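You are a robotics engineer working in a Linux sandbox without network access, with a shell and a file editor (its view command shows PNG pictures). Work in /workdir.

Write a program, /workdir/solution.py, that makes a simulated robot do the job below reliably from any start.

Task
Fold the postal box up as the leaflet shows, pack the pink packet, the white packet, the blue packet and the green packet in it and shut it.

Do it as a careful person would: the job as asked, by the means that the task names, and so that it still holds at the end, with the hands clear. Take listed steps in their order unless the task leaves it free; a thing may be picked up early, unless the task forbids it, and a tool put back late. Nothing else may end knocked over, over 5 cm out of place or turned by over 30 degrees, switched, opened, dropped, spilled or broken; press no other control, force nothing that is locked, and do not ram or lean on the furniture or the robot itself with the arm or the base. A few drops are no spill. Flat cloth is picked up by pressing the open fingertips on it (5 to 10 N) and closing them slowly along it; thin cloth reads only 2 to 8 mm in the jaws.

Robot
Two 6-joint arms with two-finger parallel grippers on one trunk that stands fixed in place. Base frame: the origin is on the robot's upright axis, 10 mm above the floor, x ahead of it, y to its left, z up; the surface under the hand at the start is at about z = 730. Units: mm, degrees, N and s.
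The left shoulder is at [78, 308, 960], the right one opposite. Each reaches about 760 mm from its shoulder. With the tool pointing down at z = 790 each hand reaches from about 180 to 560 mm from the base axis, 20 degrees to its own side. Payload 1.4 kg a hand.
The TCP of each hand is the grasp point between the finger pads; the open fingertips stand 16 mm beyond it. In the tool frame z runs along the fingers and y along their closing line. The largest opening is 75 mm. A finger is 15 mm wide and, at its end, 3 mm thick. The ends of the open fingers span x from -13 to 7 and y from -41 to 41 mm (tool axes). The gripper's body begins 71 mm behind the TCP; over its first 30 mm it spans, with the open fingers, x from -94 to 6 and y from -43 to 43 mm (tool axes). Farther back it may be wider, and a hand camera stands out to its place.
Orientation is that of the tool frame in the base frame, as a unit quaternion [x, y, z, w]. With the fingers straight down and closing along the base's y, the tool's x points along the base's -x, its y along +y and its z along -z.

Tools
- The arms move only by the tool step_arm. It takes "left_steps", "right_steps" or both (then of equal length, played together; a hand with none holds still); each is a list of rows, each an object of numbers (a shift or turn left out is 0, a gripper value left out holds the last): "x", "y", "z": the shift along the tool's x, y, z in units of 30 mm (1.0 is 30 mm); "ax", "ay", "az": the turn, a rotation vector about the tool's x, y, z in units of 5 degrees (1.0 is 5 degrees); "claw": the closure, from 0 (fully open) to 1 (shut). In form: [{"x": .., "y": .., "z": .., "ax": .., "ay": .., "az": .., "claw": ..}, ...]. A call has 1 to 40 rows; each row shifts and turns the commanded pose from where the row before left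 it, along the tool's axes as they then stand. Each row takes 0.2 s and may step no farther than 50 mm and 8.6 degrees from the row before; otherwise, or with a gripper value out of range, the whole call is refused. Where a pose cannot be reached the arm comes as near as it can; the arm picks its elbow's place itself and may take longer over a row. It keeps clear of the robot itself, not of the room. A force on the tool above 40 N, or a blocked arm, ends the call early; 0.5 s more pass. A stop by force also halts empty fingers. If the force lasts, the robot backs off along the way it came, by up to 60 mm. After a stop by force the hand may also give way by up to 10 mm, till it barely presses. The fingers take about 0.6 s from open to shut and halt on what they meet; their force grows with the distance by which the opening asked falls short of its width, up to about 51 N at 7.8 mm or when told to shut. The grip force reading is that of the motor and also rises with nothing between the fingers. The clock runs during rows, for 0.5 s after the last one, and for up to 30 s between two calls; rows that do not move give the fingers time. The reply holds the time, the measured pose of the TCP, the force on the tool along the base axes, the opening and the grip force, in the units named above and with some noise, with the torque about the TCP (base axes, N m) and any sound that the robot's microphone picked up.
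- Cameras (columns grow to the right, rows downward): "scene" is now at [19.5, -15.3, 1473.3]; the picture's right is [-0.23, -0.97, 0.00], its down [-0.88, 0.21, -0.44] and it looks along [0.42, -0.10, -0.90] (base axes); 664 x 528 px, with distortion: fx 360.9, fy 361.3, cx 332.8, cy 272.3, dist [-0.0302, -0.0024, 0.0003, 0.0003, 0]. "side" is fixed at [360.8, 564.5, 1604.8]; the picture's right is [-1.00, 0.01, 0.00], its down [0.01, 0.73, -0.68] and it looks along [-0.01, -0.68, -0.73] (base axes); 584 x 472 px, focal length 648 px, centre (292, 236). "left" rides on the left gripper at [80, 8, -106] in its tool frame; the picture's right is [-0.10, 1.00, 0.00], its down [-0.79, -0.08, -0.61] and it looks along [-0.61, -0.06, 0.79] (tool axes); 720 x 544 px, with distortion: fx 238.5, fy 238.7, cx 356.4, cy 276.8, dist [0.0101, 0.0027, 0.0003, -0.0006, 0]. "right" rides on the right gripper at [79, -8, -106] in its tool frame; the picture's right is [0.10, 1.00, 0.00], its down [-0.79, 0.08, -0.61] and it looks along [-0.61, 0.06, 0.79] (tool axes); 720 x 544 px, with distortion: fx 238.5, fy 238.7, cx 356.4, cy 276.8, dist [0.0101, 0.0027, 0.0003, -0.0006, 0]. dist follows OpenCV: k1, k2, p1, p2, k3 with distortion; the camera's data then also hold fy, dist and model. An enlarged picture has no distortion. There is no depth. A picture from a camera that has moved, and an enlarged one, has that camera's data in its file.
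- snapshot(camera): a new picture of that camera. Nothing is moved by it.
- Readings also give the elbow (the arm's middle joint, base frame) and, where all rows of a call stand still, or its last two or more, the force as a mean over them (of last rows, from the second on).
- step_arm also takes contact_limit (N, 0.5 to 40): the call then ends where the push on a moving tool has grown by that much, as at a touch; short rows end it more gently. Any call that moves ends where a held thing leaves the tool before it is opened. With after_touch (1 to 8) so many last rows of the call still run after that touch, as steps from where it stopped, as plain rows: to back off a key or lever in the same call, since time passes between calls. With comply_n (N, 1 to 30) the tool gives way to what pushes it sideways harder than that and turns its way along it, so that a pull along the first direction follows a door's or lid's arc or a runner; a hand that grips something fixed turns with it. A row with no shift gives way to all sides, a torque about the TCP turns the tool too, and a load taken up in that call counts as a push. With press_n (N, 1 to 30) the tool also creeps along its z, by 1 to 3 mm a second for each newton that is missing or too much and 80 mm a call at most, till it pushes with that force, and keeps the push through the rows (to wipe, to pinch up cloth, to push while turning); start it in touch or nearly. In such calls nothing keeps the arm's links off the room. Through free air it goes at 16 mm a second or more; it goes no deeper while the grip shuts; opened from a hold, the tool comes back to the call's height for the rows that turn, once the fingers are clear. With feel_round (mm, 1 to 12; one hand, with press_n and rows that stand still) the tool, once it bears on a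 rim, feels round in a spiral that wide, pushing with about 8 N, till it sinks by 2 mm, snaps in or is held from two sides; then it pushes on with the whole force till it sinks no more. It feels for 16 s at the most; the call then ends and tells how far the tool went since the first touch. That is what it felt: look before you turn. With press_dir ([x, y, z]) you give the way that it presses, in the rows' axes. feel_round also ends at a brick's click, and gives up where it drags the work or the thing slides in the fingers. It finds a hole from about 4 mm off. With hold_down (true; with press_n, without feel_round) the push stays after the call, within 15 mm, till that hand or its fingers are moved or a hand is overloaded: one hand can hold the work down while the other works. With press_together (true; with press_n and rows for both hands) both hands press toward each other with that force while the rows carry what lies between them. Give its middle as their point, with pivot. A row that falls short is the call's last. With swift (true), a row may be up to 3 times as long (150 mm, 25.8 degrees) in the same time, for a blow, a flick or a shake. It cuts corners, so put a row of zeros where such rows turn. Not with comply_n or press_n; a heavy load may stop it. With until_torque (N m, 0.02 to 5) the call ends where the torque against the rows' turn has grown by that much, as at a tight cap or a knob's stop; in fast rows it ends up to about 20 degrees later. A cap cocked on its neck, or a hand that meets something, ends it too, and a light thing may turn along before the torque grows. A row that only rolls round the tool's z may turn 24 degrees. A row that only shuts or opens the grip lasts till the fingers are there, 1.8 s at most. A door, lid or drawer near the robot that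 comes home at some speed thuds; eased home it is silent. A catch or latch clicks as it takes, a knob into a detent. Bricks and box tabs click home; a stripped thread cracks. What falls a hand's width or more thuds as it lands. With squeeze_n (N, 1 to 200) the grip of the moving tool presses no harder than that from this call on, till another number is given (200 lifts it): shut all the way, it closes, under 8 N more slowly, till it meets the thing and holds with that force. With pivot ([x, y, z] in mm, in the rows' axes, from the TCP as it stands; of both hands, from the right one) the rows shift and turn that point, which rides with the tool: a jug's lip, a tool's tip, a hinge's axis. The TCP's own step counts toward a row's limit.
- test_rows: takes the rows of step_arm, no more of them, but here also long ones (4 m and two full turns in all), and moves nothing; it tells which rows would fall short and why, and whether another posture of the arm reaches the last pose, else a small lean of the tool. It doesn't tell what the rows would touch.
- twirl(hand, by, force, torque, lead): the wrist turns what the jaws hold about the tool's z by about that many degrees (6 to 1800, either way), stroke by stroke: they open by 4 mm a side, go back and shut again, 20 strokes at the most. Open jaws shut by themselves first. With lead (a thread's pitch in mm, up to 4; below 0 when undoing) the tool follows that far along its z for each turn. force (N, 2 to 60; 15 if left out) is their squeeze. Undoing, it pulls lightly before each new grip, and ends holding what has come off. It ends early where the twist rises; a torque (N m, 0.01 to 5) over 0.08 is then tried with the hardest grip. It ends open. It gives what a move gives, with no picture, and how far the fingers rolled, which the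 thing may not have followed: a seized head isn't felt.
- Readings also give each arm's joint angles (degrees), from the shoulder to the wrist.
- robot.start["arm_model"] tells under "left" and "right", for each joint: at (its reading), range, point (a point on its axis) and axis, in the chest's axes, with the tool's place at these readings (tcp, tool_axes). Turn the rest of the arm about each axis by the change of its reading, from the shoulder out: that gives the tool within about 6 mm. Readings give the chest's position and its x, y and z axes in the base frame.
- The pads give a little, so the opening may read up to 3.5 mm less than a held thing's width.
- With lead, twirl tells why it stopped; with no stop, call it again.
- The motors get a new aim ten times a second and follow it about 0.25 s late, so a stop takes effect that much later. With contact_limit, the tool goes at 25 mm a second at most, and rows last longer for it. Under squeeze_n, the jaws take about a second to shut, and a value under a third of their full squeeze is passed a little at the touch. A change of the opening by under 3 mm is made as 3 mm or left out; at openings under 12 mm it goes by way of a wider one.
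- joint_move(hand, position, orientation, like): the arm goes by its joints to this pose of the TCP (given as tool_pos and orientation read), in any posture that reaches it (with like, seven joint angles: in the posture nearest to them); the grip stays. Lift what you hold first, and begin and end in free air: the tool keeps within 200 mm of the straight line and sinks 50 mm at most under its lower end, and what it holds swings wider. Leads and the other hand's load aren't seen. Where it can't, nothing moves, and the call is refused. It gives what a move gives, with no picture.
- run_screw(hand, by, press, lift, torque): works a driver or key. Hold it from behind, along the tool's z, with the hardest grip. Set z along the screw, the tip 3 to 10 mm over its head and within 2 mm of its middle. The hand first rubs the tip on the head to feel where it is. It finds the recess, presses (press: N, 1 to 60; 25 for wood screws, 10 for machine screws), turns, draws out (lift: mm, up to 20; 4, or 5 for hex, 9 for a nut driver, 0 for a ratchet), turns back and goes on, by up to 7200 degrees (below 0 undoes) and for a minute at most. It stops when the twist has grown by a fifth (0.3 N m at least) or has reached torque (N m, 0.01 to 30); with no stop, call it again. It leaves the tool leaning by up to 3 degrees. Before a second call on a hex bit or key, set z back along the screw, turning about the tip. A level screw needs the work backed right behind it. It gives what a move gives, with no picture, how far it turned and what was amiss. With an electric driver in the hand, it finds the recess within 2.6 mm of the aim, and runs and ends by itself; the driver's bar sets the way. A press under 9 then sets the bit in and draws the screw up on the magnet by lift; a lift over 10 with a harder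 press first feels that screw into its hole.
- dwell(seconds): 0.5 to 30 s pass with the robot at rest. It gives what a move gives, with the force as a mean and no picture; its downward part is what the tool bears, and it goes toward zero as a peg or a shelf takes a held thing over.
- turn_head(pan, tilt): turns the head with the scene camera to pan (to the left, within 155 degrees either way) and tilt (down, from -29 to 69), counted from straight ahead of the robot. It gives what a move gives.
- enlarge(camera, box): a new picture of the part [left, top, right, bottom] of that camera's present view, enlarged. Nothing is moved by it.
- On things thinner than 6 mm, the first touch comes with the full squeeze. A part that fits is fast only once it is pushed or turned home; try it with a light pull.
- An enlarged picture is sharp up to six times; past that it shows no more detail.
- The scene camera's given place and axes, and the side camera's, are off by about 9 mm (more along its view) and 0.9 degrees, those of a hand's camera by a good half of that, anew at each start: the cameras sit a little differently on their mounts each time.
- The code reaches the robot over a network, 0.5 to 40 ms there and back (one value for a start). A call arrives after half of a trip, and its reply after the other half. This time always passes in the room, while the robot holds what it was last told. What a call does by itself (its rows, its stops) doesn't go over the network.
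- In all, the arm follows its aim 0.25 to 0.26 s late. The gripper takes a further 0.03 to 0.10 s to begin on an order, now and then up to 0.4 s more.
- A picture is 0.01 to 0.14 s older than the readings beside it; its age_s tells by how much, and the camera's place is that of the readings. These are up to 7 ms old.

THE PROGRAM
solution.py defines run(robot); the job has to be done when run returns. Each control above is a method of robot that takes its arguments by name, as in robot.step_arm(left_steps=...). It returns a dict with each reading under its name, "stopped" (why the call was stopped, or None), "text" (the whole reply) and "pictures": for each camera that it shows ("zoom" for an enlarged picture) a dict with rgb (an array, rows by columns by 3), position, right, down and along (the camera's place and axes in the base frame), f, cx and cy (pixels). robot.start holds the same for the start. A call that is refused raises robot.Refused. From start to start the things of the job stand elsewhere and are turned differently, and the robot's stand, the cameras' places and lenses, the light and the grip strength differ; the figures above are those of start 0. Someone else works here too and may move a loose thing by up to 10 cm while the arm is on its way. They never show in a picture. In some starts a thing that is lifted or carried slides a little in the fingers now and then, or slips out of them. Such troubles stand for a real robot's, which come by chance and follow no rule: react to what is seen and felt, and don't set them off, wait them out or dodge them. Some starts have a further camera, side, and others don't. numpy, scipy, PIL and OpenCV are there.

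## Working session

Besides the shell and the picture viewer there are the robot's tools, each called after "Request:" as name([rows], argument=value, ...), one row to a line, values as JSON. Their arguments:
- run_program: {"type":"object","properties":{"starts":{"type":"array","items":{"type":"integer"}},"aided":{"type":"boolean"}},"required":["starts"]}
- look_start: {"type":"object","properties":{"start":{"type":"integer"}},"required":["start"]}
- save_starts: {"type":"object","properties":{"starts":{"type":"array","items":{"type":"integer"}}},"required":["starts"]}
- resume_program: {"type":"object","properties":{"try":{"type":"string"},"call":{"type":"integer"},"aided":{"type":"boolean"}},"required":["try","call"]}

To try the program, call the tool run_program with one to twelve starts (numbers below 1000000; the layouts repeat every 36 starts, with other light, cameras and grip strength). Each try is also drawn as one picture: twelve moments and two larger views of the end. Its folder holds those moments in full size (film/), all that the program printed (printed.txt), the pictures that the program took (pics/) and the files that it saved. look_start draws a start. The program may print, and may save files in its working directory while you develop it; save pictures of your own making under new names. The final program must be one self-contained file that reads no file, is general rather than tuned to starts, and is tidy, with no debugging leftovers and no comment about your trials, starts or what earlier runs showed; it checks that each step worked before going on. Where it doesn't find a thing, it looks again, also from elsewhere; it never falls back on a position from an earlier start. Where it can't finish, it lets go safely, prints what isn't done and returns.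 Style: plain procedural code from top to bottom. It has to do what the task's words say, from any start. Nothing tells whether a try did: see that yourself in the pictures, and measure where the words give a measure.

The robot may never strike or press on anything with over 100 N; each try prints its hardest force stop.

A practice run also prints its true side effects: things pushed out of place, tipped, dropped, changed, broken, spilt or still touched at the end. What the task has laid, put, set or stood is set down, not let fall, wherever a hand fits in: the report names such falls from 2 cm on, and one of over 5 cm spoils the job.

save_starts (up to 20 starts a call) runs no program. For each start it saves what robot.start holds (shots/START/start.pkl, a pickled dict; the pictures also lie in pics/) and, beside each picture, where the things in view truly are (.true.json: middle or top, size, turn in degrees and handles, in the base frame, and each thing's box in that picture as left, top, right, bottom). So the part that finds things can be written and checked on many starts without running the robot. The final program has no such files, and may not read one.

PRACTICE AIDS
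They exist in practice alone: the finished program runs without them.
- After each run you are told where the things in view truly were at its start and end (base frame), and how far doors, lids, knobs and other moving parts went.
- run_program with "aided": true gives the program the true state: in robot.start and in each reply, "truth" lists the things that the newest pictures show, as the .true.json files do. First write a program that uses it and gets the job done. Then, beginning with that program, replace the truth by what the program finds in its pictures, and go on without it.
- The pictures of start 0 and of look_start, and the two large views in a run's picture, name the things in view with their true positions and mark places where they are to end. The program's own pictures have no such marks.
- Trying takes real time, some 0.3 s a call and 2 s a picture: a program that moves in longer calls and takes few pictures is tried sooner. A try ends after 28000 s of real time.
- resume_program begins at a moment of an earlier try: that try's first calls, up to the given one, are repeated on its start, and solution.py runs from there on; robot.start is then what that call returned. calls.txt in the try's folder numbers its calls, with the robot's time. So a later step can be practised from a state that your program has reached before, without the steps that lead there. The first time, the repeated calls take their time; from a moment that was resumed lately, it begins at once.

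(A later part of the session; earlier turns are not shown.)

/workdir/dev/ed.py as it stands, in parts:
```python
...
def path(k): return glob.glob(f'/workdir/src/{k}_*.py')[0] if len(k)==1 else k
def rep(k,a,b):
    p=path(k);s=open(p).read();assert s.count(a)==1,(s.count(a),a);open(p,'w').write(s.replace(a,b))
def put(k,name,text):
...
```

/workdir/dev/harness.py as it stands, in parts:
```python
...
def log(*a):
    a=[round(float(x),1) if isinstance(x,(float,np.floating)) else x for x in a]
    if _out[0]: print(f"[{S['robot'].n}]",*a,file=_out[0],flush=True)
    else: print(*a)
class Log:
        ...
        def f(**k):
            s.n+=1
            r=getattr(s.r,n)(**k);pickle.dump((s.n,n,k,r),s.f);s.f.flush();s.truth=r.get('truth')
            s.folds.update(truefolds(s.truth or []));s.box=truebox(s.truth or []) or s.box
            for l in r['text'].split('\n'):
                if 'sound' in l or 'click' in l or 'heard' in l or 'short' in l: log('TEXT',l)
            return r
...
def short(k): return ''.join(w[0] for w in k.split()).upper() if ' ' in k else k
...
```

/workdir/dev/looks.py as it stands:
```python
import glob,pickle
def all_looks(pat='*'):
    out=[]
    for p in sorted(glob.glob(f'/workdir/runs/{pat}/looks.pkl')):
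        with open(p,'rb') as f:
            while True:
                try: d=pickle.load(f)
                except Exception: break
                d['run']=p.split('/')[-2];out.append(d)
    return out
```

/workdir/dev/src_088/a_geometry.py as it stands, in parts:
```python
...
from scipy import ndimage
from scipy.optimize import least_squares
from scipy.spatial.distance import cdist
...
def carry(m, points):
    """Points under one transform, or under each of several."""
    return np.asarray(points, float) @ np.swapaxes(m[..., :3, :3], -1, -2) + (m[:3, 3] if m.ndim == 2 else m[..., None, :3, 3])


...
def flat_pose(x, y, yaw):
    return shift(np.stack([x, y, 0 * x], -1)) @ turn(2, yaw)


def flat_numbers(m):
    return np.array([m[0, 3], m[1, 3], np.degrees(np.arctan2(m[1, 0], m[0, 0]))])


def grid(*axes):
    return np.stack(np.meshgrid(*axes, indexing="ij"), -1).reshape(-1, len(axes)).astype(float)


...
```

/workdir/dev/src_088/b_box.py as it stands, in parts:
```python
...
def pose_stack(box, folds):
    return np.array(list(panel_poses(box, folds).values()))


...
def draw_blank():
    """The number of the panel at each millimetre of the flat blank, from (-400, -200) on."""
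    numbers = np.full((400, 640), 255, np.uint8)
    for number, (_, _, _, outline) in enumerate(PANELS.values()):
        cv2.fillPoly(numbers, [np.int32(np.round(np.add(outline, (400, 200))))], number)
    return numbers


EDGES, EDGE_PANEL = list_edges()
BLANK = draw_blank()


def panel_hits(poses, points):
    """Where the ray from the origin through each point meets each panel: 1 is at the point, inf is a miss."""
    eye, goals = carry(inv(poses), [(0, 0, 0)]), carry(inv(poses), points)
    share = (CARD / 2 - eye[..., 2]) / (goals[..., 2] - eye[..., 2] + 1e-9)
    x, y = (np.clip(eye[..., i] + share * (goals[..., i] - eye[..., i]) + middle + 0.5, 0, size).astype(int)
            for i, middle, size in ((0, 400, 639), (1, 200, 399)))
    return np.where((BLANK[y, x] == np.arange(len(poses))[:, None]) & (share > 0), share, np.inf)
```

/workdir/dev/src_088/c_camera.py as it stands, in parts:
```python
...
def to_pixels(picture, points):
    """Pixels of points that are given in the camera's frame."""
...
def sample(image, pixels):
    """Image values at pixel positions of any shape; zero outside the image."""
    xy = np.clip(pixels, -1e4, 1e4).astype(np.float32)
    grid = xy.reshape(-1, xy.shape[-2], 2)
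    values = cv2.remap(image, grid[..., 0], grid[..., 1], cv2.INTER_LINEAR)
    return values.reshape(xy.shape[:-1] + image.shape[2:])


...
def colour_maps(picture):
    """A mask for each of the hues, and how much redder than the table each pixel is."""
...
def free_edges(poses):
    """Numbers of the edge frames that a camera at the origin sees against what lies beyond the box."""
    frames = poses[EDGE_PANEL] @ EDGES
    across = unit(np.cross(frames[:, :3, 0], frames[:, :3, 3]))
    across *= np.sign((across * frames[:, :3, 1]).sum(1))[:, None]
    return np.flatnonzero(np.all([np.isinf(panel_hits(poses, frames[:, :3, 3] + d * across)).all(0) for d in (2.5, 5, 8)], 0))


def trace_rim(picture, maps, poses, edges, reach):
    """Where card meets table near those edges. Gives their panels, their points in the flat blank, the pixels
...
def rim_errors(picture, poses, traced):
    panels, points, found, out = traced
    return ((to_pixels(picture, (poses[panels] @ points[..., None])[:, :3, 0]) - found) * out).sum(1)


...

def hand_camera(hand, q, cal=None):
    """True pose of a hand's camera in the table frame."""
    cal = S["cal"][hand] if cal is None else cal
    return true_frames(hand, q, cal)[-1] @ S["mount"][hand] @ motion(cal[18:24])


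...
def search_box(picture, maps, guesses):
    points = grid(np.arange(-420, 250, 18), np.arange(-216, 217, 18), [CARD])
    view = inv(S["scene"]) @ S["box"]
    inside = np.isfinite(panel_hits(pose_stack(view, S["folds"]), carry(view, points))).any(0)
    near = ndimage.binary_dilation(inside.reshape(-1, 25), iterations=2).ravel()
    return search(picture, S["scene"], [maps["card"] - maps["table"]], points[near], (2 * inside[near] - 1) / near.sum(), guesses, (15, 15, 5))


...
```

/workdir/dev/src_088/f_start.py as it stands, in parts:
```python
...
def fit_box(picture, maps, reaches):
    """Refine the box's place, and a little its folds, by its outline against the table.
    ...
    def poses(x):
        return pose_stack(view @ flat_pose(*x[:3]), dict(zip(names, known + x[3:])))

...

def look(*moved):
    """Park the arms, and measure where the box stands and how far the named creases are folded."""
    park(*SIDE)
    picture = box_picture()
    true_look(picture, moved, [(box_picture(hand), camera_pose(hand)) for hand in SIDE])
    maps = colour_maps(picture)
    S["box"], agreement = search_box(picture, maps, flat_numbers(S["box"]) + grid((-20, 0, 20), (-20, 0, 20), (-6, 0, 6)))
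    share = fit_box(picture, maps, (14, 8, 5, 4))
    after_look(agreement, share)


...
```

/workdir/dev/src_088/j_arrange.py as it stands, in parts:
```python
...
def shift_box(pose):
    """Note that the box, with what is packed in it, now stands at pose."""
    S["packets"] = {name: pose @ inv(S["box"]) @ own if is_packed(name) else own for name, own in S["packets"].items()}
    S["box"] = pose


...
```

View /tmp/a.png

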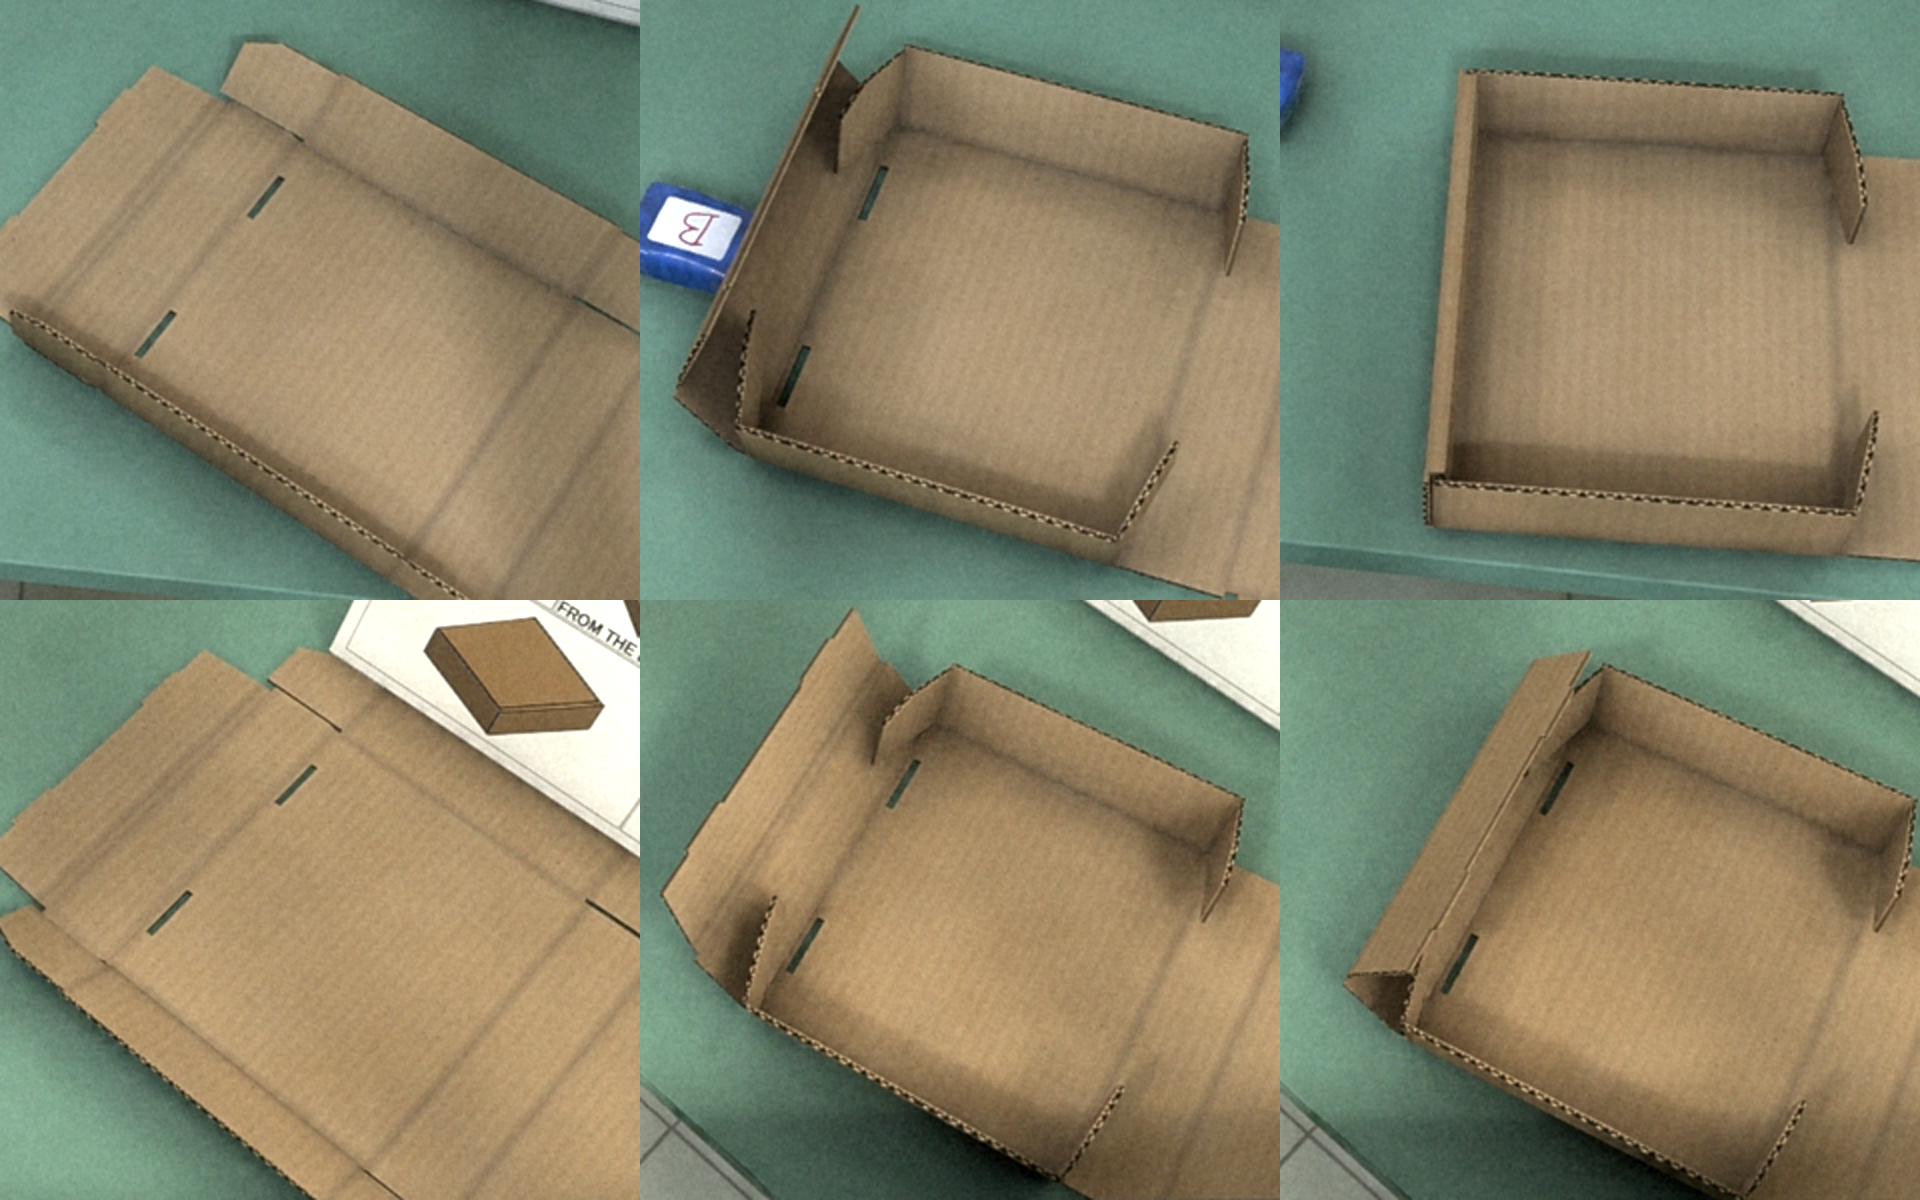

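```bash
cd /workdir/dev; cat ed.py; cp -r ../src src_090; cat > /tmp/e.py <<'E'
from ed import *
rep('b','''BLANK = draw_blank()
''','''BLANK = draw_blank()
OUTLINES = [np.insert(outline, 2, CARD / 2, 1) for _, _, _, outline in PANELS.values()]
# Those of the edges that are cut, not creased.
CUT = BLANK[tuple(np.int32((EDGES @ (0, 1.6, 0, 1))[:, 1::-1] + (200.5, 400.5)).T)] == 255
''')
rep('c','''def hand_camera(hand''','''def edge_map(picture):
    """How clearly an edge runs through each pixel: the products xx, xy and yy of its normal."""
    logs = cv2.GaussianBlur(np.log(picture["rgb"].astype(np.float32) + 12), (0, 0), 0.9)
    x, y = np.gradient(logs, axis=(1, 0))
    products = np.dstack([(a * b).mean(2) for a, b in ((x, x), (x, y), (y, y))])
    steep = products[..., :1] + products[..., 2:]
    return cv2.GaussianBlur(products / (steep + 6 * np.median(steep) + 3e-4), (0, 0), 1)


def likeness(picture, card, edges, poses):
    """How well panels at those poses (camera frame) match a picture: by the card they cover and the cut edges they show."""
    cover = np.zeros(card.shape, np.uint8)
    for pose, outline in zip(poses, OUTLINES):
        cv2.fillPoly(cover, [np.int32(16 * to_pixels(picture, carry(pose, outline)))], 1, shift=4)
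    frames = poses[EDGE_PANEL[CUT]] @ EDGES[CUT]
    points = frames[:, :3, 3]
    at = to_pixels(picture, points)
    x, y = (to_pixels(picture, points + 4 * frames[:, :3, 0]) - at).T
    shown = np.hypot(x, y) * (panel_hits(poses, points) > 0.996).all(0)
    clear = (sample(edges, at) * np.c_[y * y, -2 * x * y, x * x]).sum(1) / (x * x + y * y + 1e-6)
    return shown @ (clear - 0.3) + 0.15 * cv2.mean(card, cover)[0] * cv2.countNonZero(cover)


def hand_camera(hand''')
rep('f','''def look(*moved):''','''def with_strip(folds):
    """The narrow strip on top of the front wall hardly shows: it is given its usual share of its two creases' sum."""
    both = folds["top"] + folds["inner"]
    top = np.interp(both, (0, 22, 62, 85, 180), (0, 2, 45, 52, 78))
    return {**folds, "top": top, "inner": both - top}


def measure_folds(picture, maps, moved):
    """Seek the moved creases' angles over their whole range, and those of the other folded ones near what they were."""
    view, edges = inv(S["scene"]) @ S["box"], edge_map(picture)
    card = maps["card"] - maps["table"] - maps["white"]

    def misfit(angles, names, trust):
        folds = with_strip({**S["folds"], **dict(zip(names, angles))})
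        surprise = np.log1p(((angles - np.array([S["folds"][name] for name in names])) / 4) ** 2).sum()
        return trust * surprise - likeness(picture, card, edges, pose_stack(view, folds))

    if moved:
        bounds = [(-S["folds"]["top"], 186 - S["folds"]["top"]) if name == "inner" else (0, 112) for name in moved]
        found = differential_evolution(misfit, bounds, (moved, 1.5), "randtobest1bin", 12 * len(moved), 20, 0, seed=0, polish=False,
                                       x0=np.clip([S["folds"][name] for name in moved], 0.1, 105))
        S["folds"] = with_strip({**S["folds"], **dict(zip(moved, found.x))})
    for name, now in S["folds"].items():
        if now > 3 and name not in (*moved, "top"):
            S["folds"][name] = min(now + np.arange(-15, 16, 1.5), key=lambda angle: misfit([angle], [name], 3))


def look(*moved):''')
rep('a','import least_squares','import differential_evolution, least_squares')
E
python3 /tmp/e.py 2>&1 || (cp /tmp/e.py e_.py; python3 e_.py; rm e_.py)
cat > t_folds.py <<'E'
exec(open('/workdir/dev/harness.py').read())
sys.path.insert(0,'/workdir/dev')
from looks import all_looks
L=sum([all_looks(p) for p in sys.argv[1].split(',')],[])
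errs={};t0=time.time()
for i,d in enumerate(L):
    S.update(scene=d['scene'],box=d['box'],folds=dict(d['folds']));p=d['picture'];maps=colour_maps(p)
    moved=[m for m in d['moved'] if m!='top']
    S["box"], agreement = search_box(p, maps, flat_numbers(S["box"]) + grid((-20, 0, 20), (-20, 0, 20), (-6, 0, 6)))
    fit_box(p,maps,(14,8,5,4));t=time.time()
    measure_folds(p,maps,moved);t=time.time()-t
    tr=dict(d['true']);f=dict(S['folds'])
    for x in (tr,f): x['inner']=x.get('inner',0)+x.pop('top',0)
    for k in tr:
        if tr[k]>1 or f[k]>1 or k in moved: errs.setdefault(short(k)+'*'*(k in moved),[]).append(f[k]-tr[k])
    bad=[k for k in tr if abs(f[k]-tr[k])>4]
    if bad: print(i,d['run'],d['n'],' '.join(f"{short(k)}{'*'*(k in moved)} {d['folds'][k]:.0f}>{f[k]:.0f}/{tr[k]:.0f}" for k in bad))
print({k:f'{np.mean(v):.1f}±{np.std(v):.1f}' for k,v in errs.items()},(time.time()-t0)/len(L))
E
python3 t_folds.py '090*' | tail -70
```

```text
# tiny edit helper: from ed import *; rep('h', old, new)
import glob
def path(k): return glob.glob(f'/workdir/src/{k}_*.py')[0] if len(k)==1 else k
def rep(k,a,b):
    p=path(k);s=open(p).read();assert s.count(a)==1,(s.count(a),a);open(p,'w').write(s.replace(a,b))
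def put(k,name,text):
    "replace top-level def name (or append)"
    import re
    p=path(k);s=open(p).read();m=re.search(r'^def '+name+r'\(.*?(?=^\S|\Z)',s,re.S|re.M) if name else None
    text=text.strip('\n')
    if m: s=s[:m.start()]+(text+'\n\n\n' if text else '')+s[m.end():]
    else: assert not name,name;s=s.rstrip('\n')+'\n\n\n'+text
    open(p,'w').write(s.rstrip('\n')+'\n')
Traceback (most recent call last):
  File "/tmp/e.py", line 1, in <module>
    from ed import *
ModuleNotFoundError: No module named 'ed'
3 090_start37 166 RS* 76>61/74
4 090_start37 188 RS* 79>61/76
5 090_start37 210 RS* 79>60/78
6 090_start37 228 RS 78>63/78
7 090_start37 250 RS 78>63/78
8 090_start37 270 RS 78>63/78
9 090_start37 292 RS 78>63/78
10 090_start37 314 RS 78>63/78
11 090_start37 336 RS 78>63/78
12 090_start37 358 RS 78>63/78
13 090_start37 380 RS 78>63/78
14 090_start37 416 RS* 80>67/78
15 090_start37 443 RS 78>68/78
16 090_start37 468 RFE* 78>82/76
17 090_start37 480 RS* 80>65/78
18 090_start37 506 RS 78>65/78
19 090_start37 531 RBE* 78>2/78
25 090_start37 625 RBE 78>73/77
26 090_start37 636 RS 79>67/79
27 090_start37 687 RS* 80>63/79 RFE 76>82/76
28 090_start37 715 inner* 15>56/62
33 090_start37 832 LFE 76>85/79
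34 090_start37 941 RS 79>68/88 RFE 76>84/90 LFE 76>83/90
35 090_start37 961 RS 88>93/88 flap* 18>30/18
36 090_start37 981 RS 88>93/88 RFE 90>84/90 LFE 90>94/90
37 090_start37 1003 RS 88>93/88 RBE 78>72/77 front 90>94/90 flap* 57>38/52 LBE 79>73/78
38 090_start37 1023 RS 88>93/88 RFE 90>84/90 LFE 90>85/90
39 090_start37 1035 RS* 88>94/90 inner 104>168/179 LFE 90>82/90
40 090_start37 1055 RS 90>93/88 inner 104>170/179 LFE 90>81/90
41 090_start37 1077 RS 90>93/88 inner 104>170/179 RW* 78>61/67 LFE 90>82/90
42 090_start37 1099 RS 90>93/88 inner 104>170/179 RW* 94>61/87 LFE 90>81/90
43 090_start37 1121 RS 90>93/88 inner 104>168/179 RW 87>91/87 LW* 18>24/19 LFE 90>81/90
44 090_start37 1141 RS 90>93/88 inner 104>168/179 RW 87>91/86 LW* 32>39/32 LFE 90>81/90
45 090_start37 1165 RS 90>93/88 inner 104>170/179 RW 87>91/86 LFE 90>81/90
46 090_start37 1187 RS 90>93/88 inner 104>170/179 RW 87>91/86
47 090_start37 1215 RS 90>93/88 inner 104>168/179
48 090_start37 1240 RS 90>93/88 inner 104>168/179
49 090_start37 1265 RS 90>93/88 inner 104>170/179
50 090_start37 1290 RS 90>93/88 inner 104>170/179
51 090_start37 1315 RS 90>93/88 inner 104>168/179
52 090_start37 1340 RS 90>93/88 inner 104>170/179
60 090_start62 250 RS* 77>69/73
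61 090_start62 274 RS* 79>69/75
62 090_start62 296 RS* 79>69/77
63 090_start62 318 RS* 79>69/78
64 090_start62 330 RS* 80>73/78
65 090_start62 348 RS 78>74/78
84 090_start62 725 RS 79>73/79
85 090_start62 745 RS 79>73/78
88 090_start62 795 RS* 80>72/79
89 090_start62 823 RFE 76>80/76
90 090_start62 856 RS 79>73/79
91 090_start62 912 RS 89>74/89 RFE 90>86/90 inner* 102>11/179 LFE 90>96/90
92 090_start62 924 LFE 90>82/90
93 090_start62 944 RFE 90>81/90 LFE 90>82/90
94 090_start62 964 LFE 90>81/90
95 090_start62 986 LFE 90>81/90
96 090_start62 997 RS* 89>71/91
100 090_start62 1081 RW* 94>71/91
101 090_start62 1092 LFE 90>81/90
102 090_start62 1110 RFE 90>80/90 LFE 90>82/90
103 090_start62 1130 LW* 18>20/15 LFE 90>81/90
104 090_start62 1150 LW* 29>31/26 LFE 90>81/90
105 090_start62 1168 LFE 90>82/90
106 090_start62 1190 LFE 90>81/90
107 090_start62 1212 LFE 90>81/90
108 090_start62 1223 LFE 90>81/90
109 090_start62 1251 RS 91>94/89 LFE 90>81/90
110 090_start62 1276 RS 91>94/89 LFE 90>81/90
{'RS*': '-3.3±7.4', 'RS': '-1.5±6.7', 'LS*': '0.6±0.9', 'LS': '-1.1±0.9', 'LFE*': '-0.4±0.2', 'RFE*': '3.7±1.8', 'LFE': '-2.3±4.4', 'RFE': '0.8±2.9', 'LBE*': '-1.5±0.2', 'RBE*': '-39.0±36.7', 'LBE': '0.7±1.7', 'RBE': '-0.0±1.7', 'inner*': '-14.3±46.3', 'front*': '-0.0±0.9', 'front': '-1.2±1.5', 'inner': '-3.6±4.3', 'flap*': '1.0±7.9', 'RW*': '-6.2±10.1', 'flap': '-0.1±0.7', 'RW': '1.5±2.2', 'LW*': '1.8±3.3', 'back*': '2.1±0.5', 'lid*': '-1.7±0.6', 'LW': '0.2±0.8'} 0.6987633082243774
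```

```bash
cd /workdir/dev; cat > ov.py <<'E'
exec(open('/workdir/dev/harness.py').read())
sys.path.insert(0,'/workdir/dev')
from looks import all_looks
def overlay(d,folds,box,at,h=80,z=4):
    p=d['picture'];view=inv(d['scene'])@box
    x,y=to_pixels(p,carry(view,at)).astype(int)
    im=np.pad(p['rgb'],((400,400),(400,400),(0,0)))[y+400-h:y+400+h,x+400-h:x+400+h]
    im=np.clip(cv2.resize(im,None,fx=z,fy=z,interpolation=cv2.INTER_CUBIC)*(140/np.median(im)),0,255).astype(np.uint8)
    poses=pose_stack(view,folds);fr=poses[EDGE_PANEL]@EDGES
    for dz,col in ((1.5,(255,0,0)),(-1.5,(0,0,255))):
        P=(fr@(0,0,dz,1))[:,:3];ok=(panel_hits(poses,P)>0.996).all(0)
        for u,v in ((to_pixels(p,P[ok])-(x-h,y-h)+.5)*z-.5): cv2.circle(im,(int(round(u)),int(round(v))),1,col,-1)
    return im
if __name__=='__main__':
    L=all_looks(sys.argv[1]);ims=[]
    for a in sys.argv[2:]:
        i,*at=map(int,a.split(','));d=L[i]
        S.update(scene=d['scene'],box=d['box'],folds={**d['folds'],**d['true']});p=d['picture'];maps=colour_maps(p)
        S["box"], agreement = search_box(p, maps, flat_numbers(S["box"]) + grid((-20, 0, 20), (-20, 0, 20), (-6, 0, 6)))
        fit_box(p,maps,(14,8,5,4));ims.append(overlay(d,S['folds'],S['box'],at))
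    cv2.imwrite('/tmp/a.png',np.vstack([np.hstack(ims[i:i+3]) for i in range(0,len(ims),3)])[...,::-1])
E
python3 ov.py '090*' 5,100,110,30 17,60,110,30 35,-320,60,10 42,-270,100,30 62,100,110,30 34,90,-80,30
```

```text
(no output)
```

View /tmp/a.png

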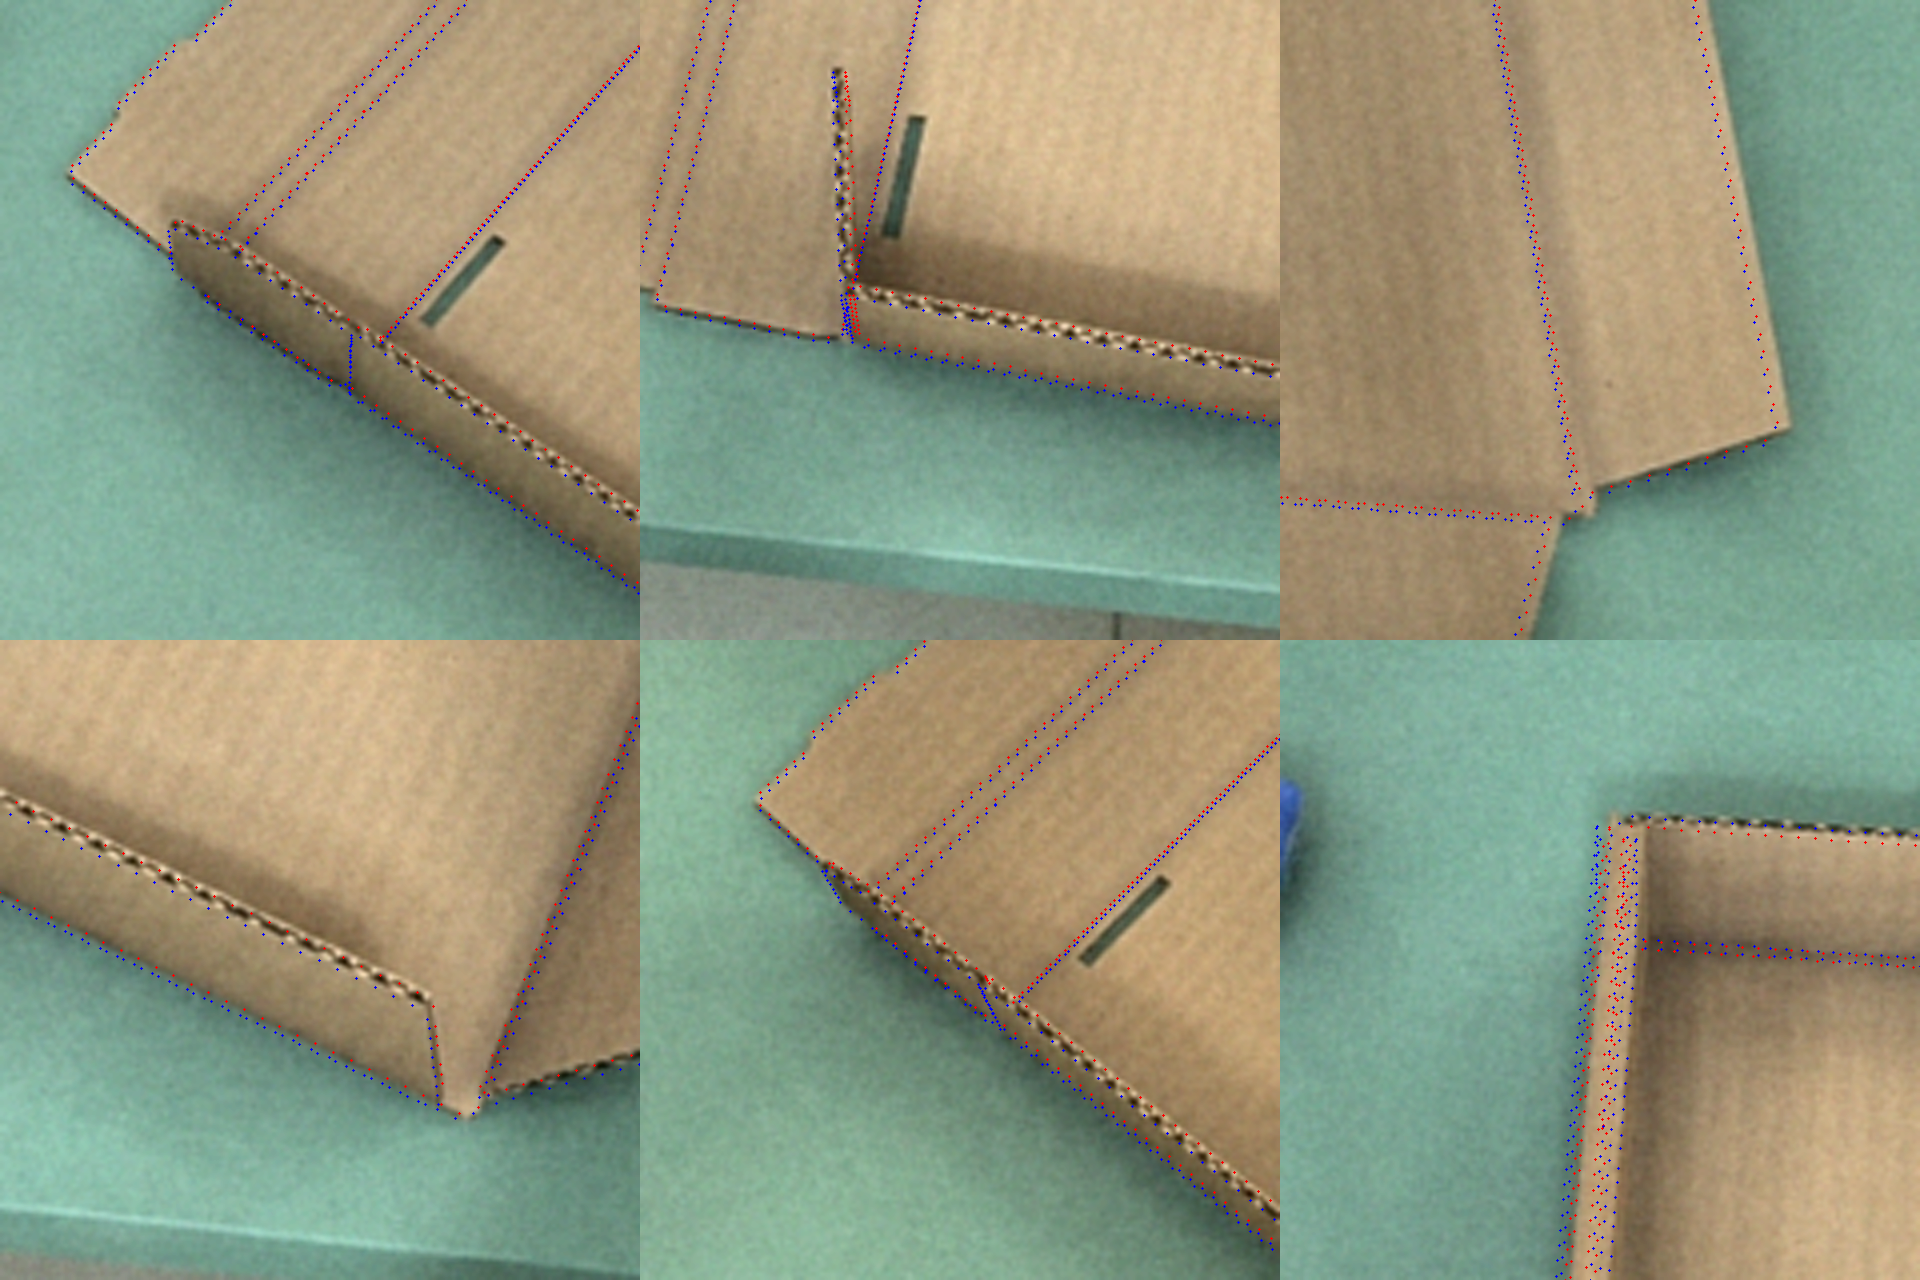

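```bash
cd /workdir/dev; cat > e_.py <<'E'
from ed import *
put('c','edge_map','''
def edge_map(picture):
    """How clearly an edge runs through each pixel, from 0 to 1."""
    logs = cv2.GaussianBlur(np.log(picture["rgb"].astype(np.float32) + 12), (0, 0), 0.8)
    steep = np.square(np.gradient(logs, axis=(0, 1))).sum(0).mean(2)
    return steep / (steep + 6 * np.median(steep) + 3e-4)
''')
put('c','likeness','''
def likeness(picture, card, edges, poses):
    """How well panels at those poses (camera frame) match a picture: by the card they cover and the edges they show."""
    cover = np.zeros(card.shape, np.uint8)
    for pose, outline in zip(poses, OUTLINES):
        cv2.fillPoly(cover, [np.int32(16 * to_pixels(picture, carry(pose, outline)))], 1, shift=4)
    frames = poses[EDGE_PANEL[CUT]] @ EDGES[CUT]
    frames = frames[(panel_hits(poses, frames[:, :3, 3]) > 0.996).all(0)]
    lines = cv2.morphologyEx(cover, cv2.MORPH_GRADIENT, None)
    cv2.polylines(lines, np.int32(16 * to_pixels(picture, carry(frames, [(-2, 0, 0), (2, 0, 0)]))), False, 1, 2, shift=4)
    return sum(weight * cv2.mean(values, mask)[0] * cv2.countNonZero(mask) for values, mask, weight in ((card, cover, 0.15), (edges, lines, 0.4)))
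''')
rep('f','S["box"], edge_map(picture)','S["box"], edge_map(picture) - 0.35')
E
python3 e_.py; python3 t_folds.py '090*' | tail -50
```

```text
2 090_start37 144 RS* 61>72/58
28 090_start37 715 inner* 15>160/62
33 090_start37 832 RFE 76>84/79 LFE 76>85/79
34 090_start37 941 RFE 76>84/90 LFE 76>85/90
35 090_start37 961 RBE 78>72/77 flap* 18>30/18
36 090_start37 981 RFE 90>85/90 LFE 90>85/90
37 090_start37 1003 RBE 78>72/77 front 90>94/90 flap* 57>38/52 LBE 79>73/78
38 090_start37 1023 RFE 90>85/90 LFE 90>85/90
39 090_start37 1035 RFE 90>94/90
40 090_start37 1055 RFE 90>94/90
41 090_start37 1077 RFE 90>94/90 inner 104>170/179
42 090_start37 1099 RFE 90>94/90 inner 104>168/179
43 090_start37 1121 inner 104>168/179
44 090_start37 1141 RFE 90>94/90 inner 104>168/179 LW* 32>39/32
45 090_start37 1165 inner 104>170/179 LBE 79>84/78
46 090_start37 1187 inner 104>170/179 LBE 79>84/78
47 090_start37 1215 RFE 90>94/90 inner 104>168/179 LBE 79>85/79
48 090_start37 1240 inner 104>170/179 LBE 79>85/79
49 090_start37 1265 inner 104>170/179 LBE 79>87/79
50 090_start37 1290 LBE 79>85/79
51 090_start37 1315 RFE 90>94/90 LBE 79>85/79
52 090_start37 1340 RFE 90>94/90
89 090_start62 823 RBE 83>78/83 inner* 15>74/70
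91 090_start62 912 RFE 90>94/90 LFE 90>96/90
92 090_start62 924 LFE 90>82/90
93 090_start62 944 flap* 18>23/18 LFE 90>98/90
94 090_start62 964 RFE 90>94/90 LFE 90>98/90
95 090_start62 986 RFE 90>96/90 LFE 90>94/90
101 090_start62 1092 RFE 90>94/90 LFE 90>84/90
103 090_start62 1130 LW* 18>20/15 LFE 90>84/90
104 090_start62 1150 LW* 29>34/26 LFE 90>96/90
105 090_start62 1168 LFE 90>84/90
106 090_start62 1190 LFE 90>84/90
107 090_start62 1212 LFE 90>96/90
108 090_start62 1223 LFE 90>94/90
109 090_start62 1251 LFE 90>94/90
110 090_start62 1276 LFE 90>96/90
{'RS*': '0.2±2.6', 'RS': '0.2±0.8', 'LS*': '0.6±1.1', 'LS': '-1.2±1.0', 'LFE*': '-0.3±0.3', 'RFE*': '-0.5±0.6', 'LFE': '1.0±3.2', 'RFE': '1.3±2.5', 'LBE*': '-0.9±0.1', 'RBE*': '0.3±1.9', 'LBE': '0.1±2.3', 'RBE': '-0.6±1.7', 'inner*': '8.6±27.1', 'front*': '-0.6±0.8', 'front': '-0.8±1.3', 'inner': '-2.8±3.6', 'flap*': '1.6±8.0', 'RW*': '1.0±0.9', 'flap': '-0.0±0.9', 'RW': '0.4±0.8', 'LW*': '1.8±3.6', 'back*': '1.7±0.8', 'lid*': '-1.1±1.0', 'LW': '0.2±0.8'} 0.8475015550046354
```

```bash
cd /workdir/dev; cat > /tmp/v3.py <<'E'
exec(open('/workdir/dev/harness.py').read())
sys.path.insert(0,'/workdir/dev')
from looks import all_looks
L=all_looks('090*')
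for i in (2,28,22,34,35,37,93,104):
    d=L[i];S.update(scene=d['scene'],box=d['box'],folds={**d['folds'],**d['true']});p=d['picture'];maps=colour_maps(p)
    S["box"], agreement = search_box(p, maps, flat_numbers(S["box"]) + grid((-20, 0, 20), (-20, 0, 20), (-6, 0, 6)))
    out=[flat_numbers(inv(d['truebox'])@S['box'])]
    for r in ((14,8,5,4),(4,4,4)):
        sh=fit_box(p,maps,r);out.append(flat_numbers(inv(d['truebox'])@S['box']))
    card=maps["card"] - maps["table"] - maps["white"];edges=edge_map(p)-.35
    f=lambda x:-likeness(p,card,edges,pose_stack(inv(S['scene'])@S['box']@flat_pose(*x),S['folds']))
    r=differential_evolution(f,[(-6,6),(-6,6),(-1.5,1.5)],maxiter=15,popsize=8,polish=False,tol=0)
    poses=pose_stack(inv(S['scene'])@S['box'],S['folds']);tr=trace_rim(p,maps,poses,free_edges(poses),5);e=rim_errors(p,poses,tr)
    print(i,*out,round(sh,2),'lik',r.x,round(-f(np.zeros(3))),round(-r.fun),{short(list(PANELS)[k]):round(float(np.median(e[tr[0]==k])),1) for k in set(tr[0])})
    S['folds']=dict(d['folds']);measure_folds(p,maps,[m for m in d['moved'] if m!='top']);print('   found',round(-f(np.zeros(3))))
E
python3 /tmp/v3.py
```

```text
2 [-1.  -1.8 -0. ] [ 0.8 -0.4  0.2] [ 0.8 -0.5  0.2] 0.72 lik [ 0.2 -0.4  0.1] 16978 17063 {'front': -2.4, 'inner': -0.0, 'lid': -0.1, 'flap': 0.1, 'RS': -1.4, 'RFE': -2.0, 'RBE': -1.6, 'RW': -0.4, 'LS': 0.0, 'LFE': -0.1, 'LBE': -0.0, 'LW': 0.0}
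   found 16990
28 [ 3.6  0.7 -0.2] [ 0.6  0.  -0.4] [ 0.7  0.1 -0.4] 0.79 lik [-0.3 -1.   0. ] 17905 18053 {'floor': -0.6, 'front': -3.7, 'top': -2.9, 'inner': 0.1, 'back': 0.4, 'lid': -0.5, 'flap': -0.1, 'RS': 1.7, 'RW': 0.5, 'LS': -1.3, 'LFE': -0.9, 'LBE': -1.9, 'LW': -0.4}
   found 17893
22 [-1.4 -0.1 -0.1] [-0.1 -0.7 -0. ] [-0.1 -0.7 -0. ] 0.95 lik [-0.6 -0.1 -0. ] 16372 16400 {'floor': -1.4, 'front': -0.0, 'inner': -0.0, 'back': -0.1, 'lid': -0.2, 'flap': 0.1, 'RS': 0.7, 'RFE': -0.9, 'RBE': -2.4, 'RW': -0.0, 'LS': -0.9, 'LFE': 0.3, 'LBE': -0.7, 'LW': 0.0}
   found 16374
34 [0.3 1.5 0.6] [ 2.7  0.7 -0.1] [ 2.7  0.7 -0.1] 0.88 lik [-2.8 -0.9  0.3] 17048 17895 {'floor': -0.1, 'front': 0.1, 'top': 2.4, 'back': 1.5, 'lid': -2.8, 'flap': -2.6, 'RS': 2.2, 'RFE': -3.8, 'RW': 0.1, 'LS': -2.3, 'LBE': -4.2, 'LW': -1.5}
   found 17357
35 [0.8 1.  0.5] [ 2.7  0.7 -0.1] [ 2.7  0.7 -0.1] 0.87 lik [-2.5 -1.7  0.2] 18696 19632 {'floor': -0.2, 'front': 0.1, 'top': 2.4, 'back': 1.7, 'lid': -2.6, 'flap': -2.9, 'RS': 2.4, 'RFE': 1.1, 'RW': -2.3, 'LS': -2.5, 'LBE': -4.4, 'LW': -1.7}
   found 19105
37 [0.7 0.8 1. ] [4.4 0.5 0.4] [1.4 0.1 0.5] 0.9 lik [-0.3 -0.4  0.1] 19793 19948 {'floor': -0.5, 'front': -2.4, 'top': -0.1, 'back': 0.7, 'lid': -0.4, 'flap': -1.1, 'RS': 1.9, 'RFE': -1.9, 'RW': -0.1, 'LS': -2.0, 'LBE': -2.3, 'LW': -0.6}
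   found 19939
93 [-0.6  1.3  1.2] [-0.9 -0.1  0.5] [-0.9 -0.1  0.5] 0.85 lik [ 0.3 -0.7  0.1] 17867 17926 {'floor': -0.5, 'front': -2.7, 'top': -0.5, 'back': 0.2, 'lid': -0.2, 'flap': 0.0, 'RS': 1.6, 'RW': 0.1, 'LS': -1.9, 'LBE': -1.7, 'LW': -0.3}
   found 17912
104 [-0.9  2.6  0.7] [-1.1  0.8  0. ] [-1.1  0.7  0. ] 0.78 lik [-0.1 -0.8  0. ] 18265 18398 {'floor': -0.4, 'front': -2.9, 'top': -0.5, 'back': 0.1, 'lid': -0.1, 'flap': -1.4, 'RS': 1.7, 'RW': 1.6, 'LS': -2.1, 'LBE': -1.7, 'LW': -0.6}
   found 18398
```

```bash
cd /workdir/dev; cat > e_.py <<'E'
from ed import *
rep('b','OUTLINES = [np.insert(outline, 2, CARD / 2, 1) for _, _, _, outline in PANELS.values()]',
 'OUTLINES = [np.array([np.insert(outline, 2, z, 1) for z in np.linspace(0.3, CARD - 0.3, 4)]) for _, _, _, outline in PANELS.values()]')
rep('c','''        cv2.fillPoly(cover, [np.int32(16 * to_pixels(picture, carry(pose, outline)))], 1, shift=4)
''','''        layers = np.int32(16 * to_pixels(picture, carry(pose, outline)))
        cv2.polylines(cv2.fillPoly(cover, layers[:1], 1, shift=4), layers, True, 1, shift=4)
''')
put('f','fit_box','')
put('f','measure_folds','''
def fit_box(picture, maps, moved):
    """Seek the moved creases' angles over their whole range, and refine the other folds and the box's place."""
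    card, edges = maps["card"] - maps["table"] - maps["white"], edge_map(picture) - 0.3
    view, expected = inv(S["scene"]) @ S["box"], S["folds"]
    best = {"x": 0.0, "y": 0.0, "yaw": 0.0, **expected}

    def misfit(values, names):
        state = with_strip({**best, **dict(zip(names, values))})
        surprise = sum(np.log1p((state[name] - angle) ** 2 / 25) for name, angle in expected.items())
        return 3 * surprise - likeness(picture, card, edges, pose_stack(view @ flat_pose(state["x"], state["y"], state["yaw"]), state))

    def refine(name, step, steps):
        best[name] = min(best[name] + step * np.arange(-steps, steps + 1), key=lambda value: misfit([value], [name]))

    def refine_place(*steps):
        for step, (name, scale) in product(steps, (("x", 1), ("y", 1), ("yaw", 0.3))):
            refine(name, step * scale, 2)

    refine_place(2, 1, 0.5)
    if moved:
        bounds = [(-best["top"], 186 - best["top"]) if name == "inner" else (0, 112) for name in moved]
        best.update(zip(moved, differential_evolution(misfit, bounds, (moved,), "randtobest1bin", 10 * len(moved), 22, 0, seed=0, polish=False,
                                                      x0=np.clip([best[name] for name in moved], 0.1, 105)).x))
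    for name in expected:
        if best[name] > 3 and name != "top":
            refine(name, 2, 7)
    refine_place(0.8, 0.3)
    for name in moved:
        refine(name, 1, 8)
    S["folds"] = with_strip({name: max(best[name], 0) for name in expected})
    shift_box(S["box"] @ flat_pose(best["x"], best["y"], best["yaw"]))
''')
rep('t_folds.py','''    fit_box(p,maps,(14,8,5,4));t=time.time()
    measure_folds(p,maps,moved);t=time.time()-t
''','''    S['packets']={};fit_box(p,maps,moved)
    for k,v in zip('xyw',flat_numbers(inv(d['truebox'])@S['box'])): errs.setdefault(k,[]).append(v)
''')
rep('t_folds.py','abs(f[k]-tr[k])>4]','abs(f[k]-tr[k])>4 and not ("front ear" in k and tr["front"]>85)]')
E
python3 e_.py; python3 t_folds.py '090*' | tail -50
```

```text
6 090_start37 228 RS 78>84/78 LS* 18>8/0
9 090_start37 292 LS* 61>59/55
24 090_start37 613 inner* 24>15/20
33 090_start37 832 LFE 76>84/79
39 090_start37 1035 inner 104>171/179
40 090_start37 1055 inner 104>169/179
42 090_start37 1099 inner 104>169/179
43 090_start37 1121 inner 104>169/179 LBE 79>83/78
44 090_start37 1141 inner 104>169/179
45 090_start37 1165 inner 104>169/179 LBE 79>85/78
46 090_start37 1187 inner 104>169/179 LBE 79>83/78
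47 090_start37 1215 inner 104>167/179
48 090_start37 1240 RBE 78>86/78 front 90>84/90 back* 13>14/7 LBE 79>93/79
49 090_start37 1265 RBE 78>84/78 front 90>86/90 back* 13>13/8 LBE 79>91/79
50 090_start37 1290 front 90>86/90 back* 13>15/8 inner 104>173/179 lid* 12>8/13 LBE 79>85/79
51 090_start37 1315 back* 13>16/8 inner 104>173/179 lid* 13>7/12 LBE 79>85/79
52 090_start37 1340 front 90>86/90 back* 13>16/9 inner 104>173/179 lid* 12>9/13 LBE 79>87/79
77 090_start62 601 RS 78>72/77 LS* 78>72/68
86 090_start62 773 RBE 83>69/83 RFE 76>84/76 front* 56>60/48 LBE 80>66/80 LFE 76>84/76
89 090_start62 823 front* 48>39/33 inner* 15>65/70
91 090_start62 912 front* 90>94/90 LBE 80>74/80 inner* 102>173/179
{'x': '-0.2±1.8', 'y': '-0.4±0.8', 'w': '-0.0±0.4', 'RS*': '-0.0±1.4', 'RS': '-0.2±1.4', 'LS*': '1.5±1.7', 'LS': '0.5±1.1', 'LFE*': '-1.3±0.9', 'RFE*': '-1.0±1.0', 'LFE': '1.1±4.8', 'RFE': '1.4±3.2', 'LBE*': '-0.2±0.4', 'RBE*': '1.2±1.3', 'LBE': '0.5±3.8', 'RBE': '-0.6±2.7', 'inner*': '-1.9±2.3', 'front*': '2.6±3.8', 'front': '-0.1±1.7', 'inner': '-3.0±3.9', 'flap*': '2.1±0.8', 'RW*': '-0.0±0.9', 'flap': '0.8±1.1', 'RW': '-0.4±0.9', 'LW*': '0.6±1.8', 'back*': '4.5±3.2', 'lid*': '-2.6±2.3', 'LW': '2.0±1.6'} 0.9411389655895062
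```

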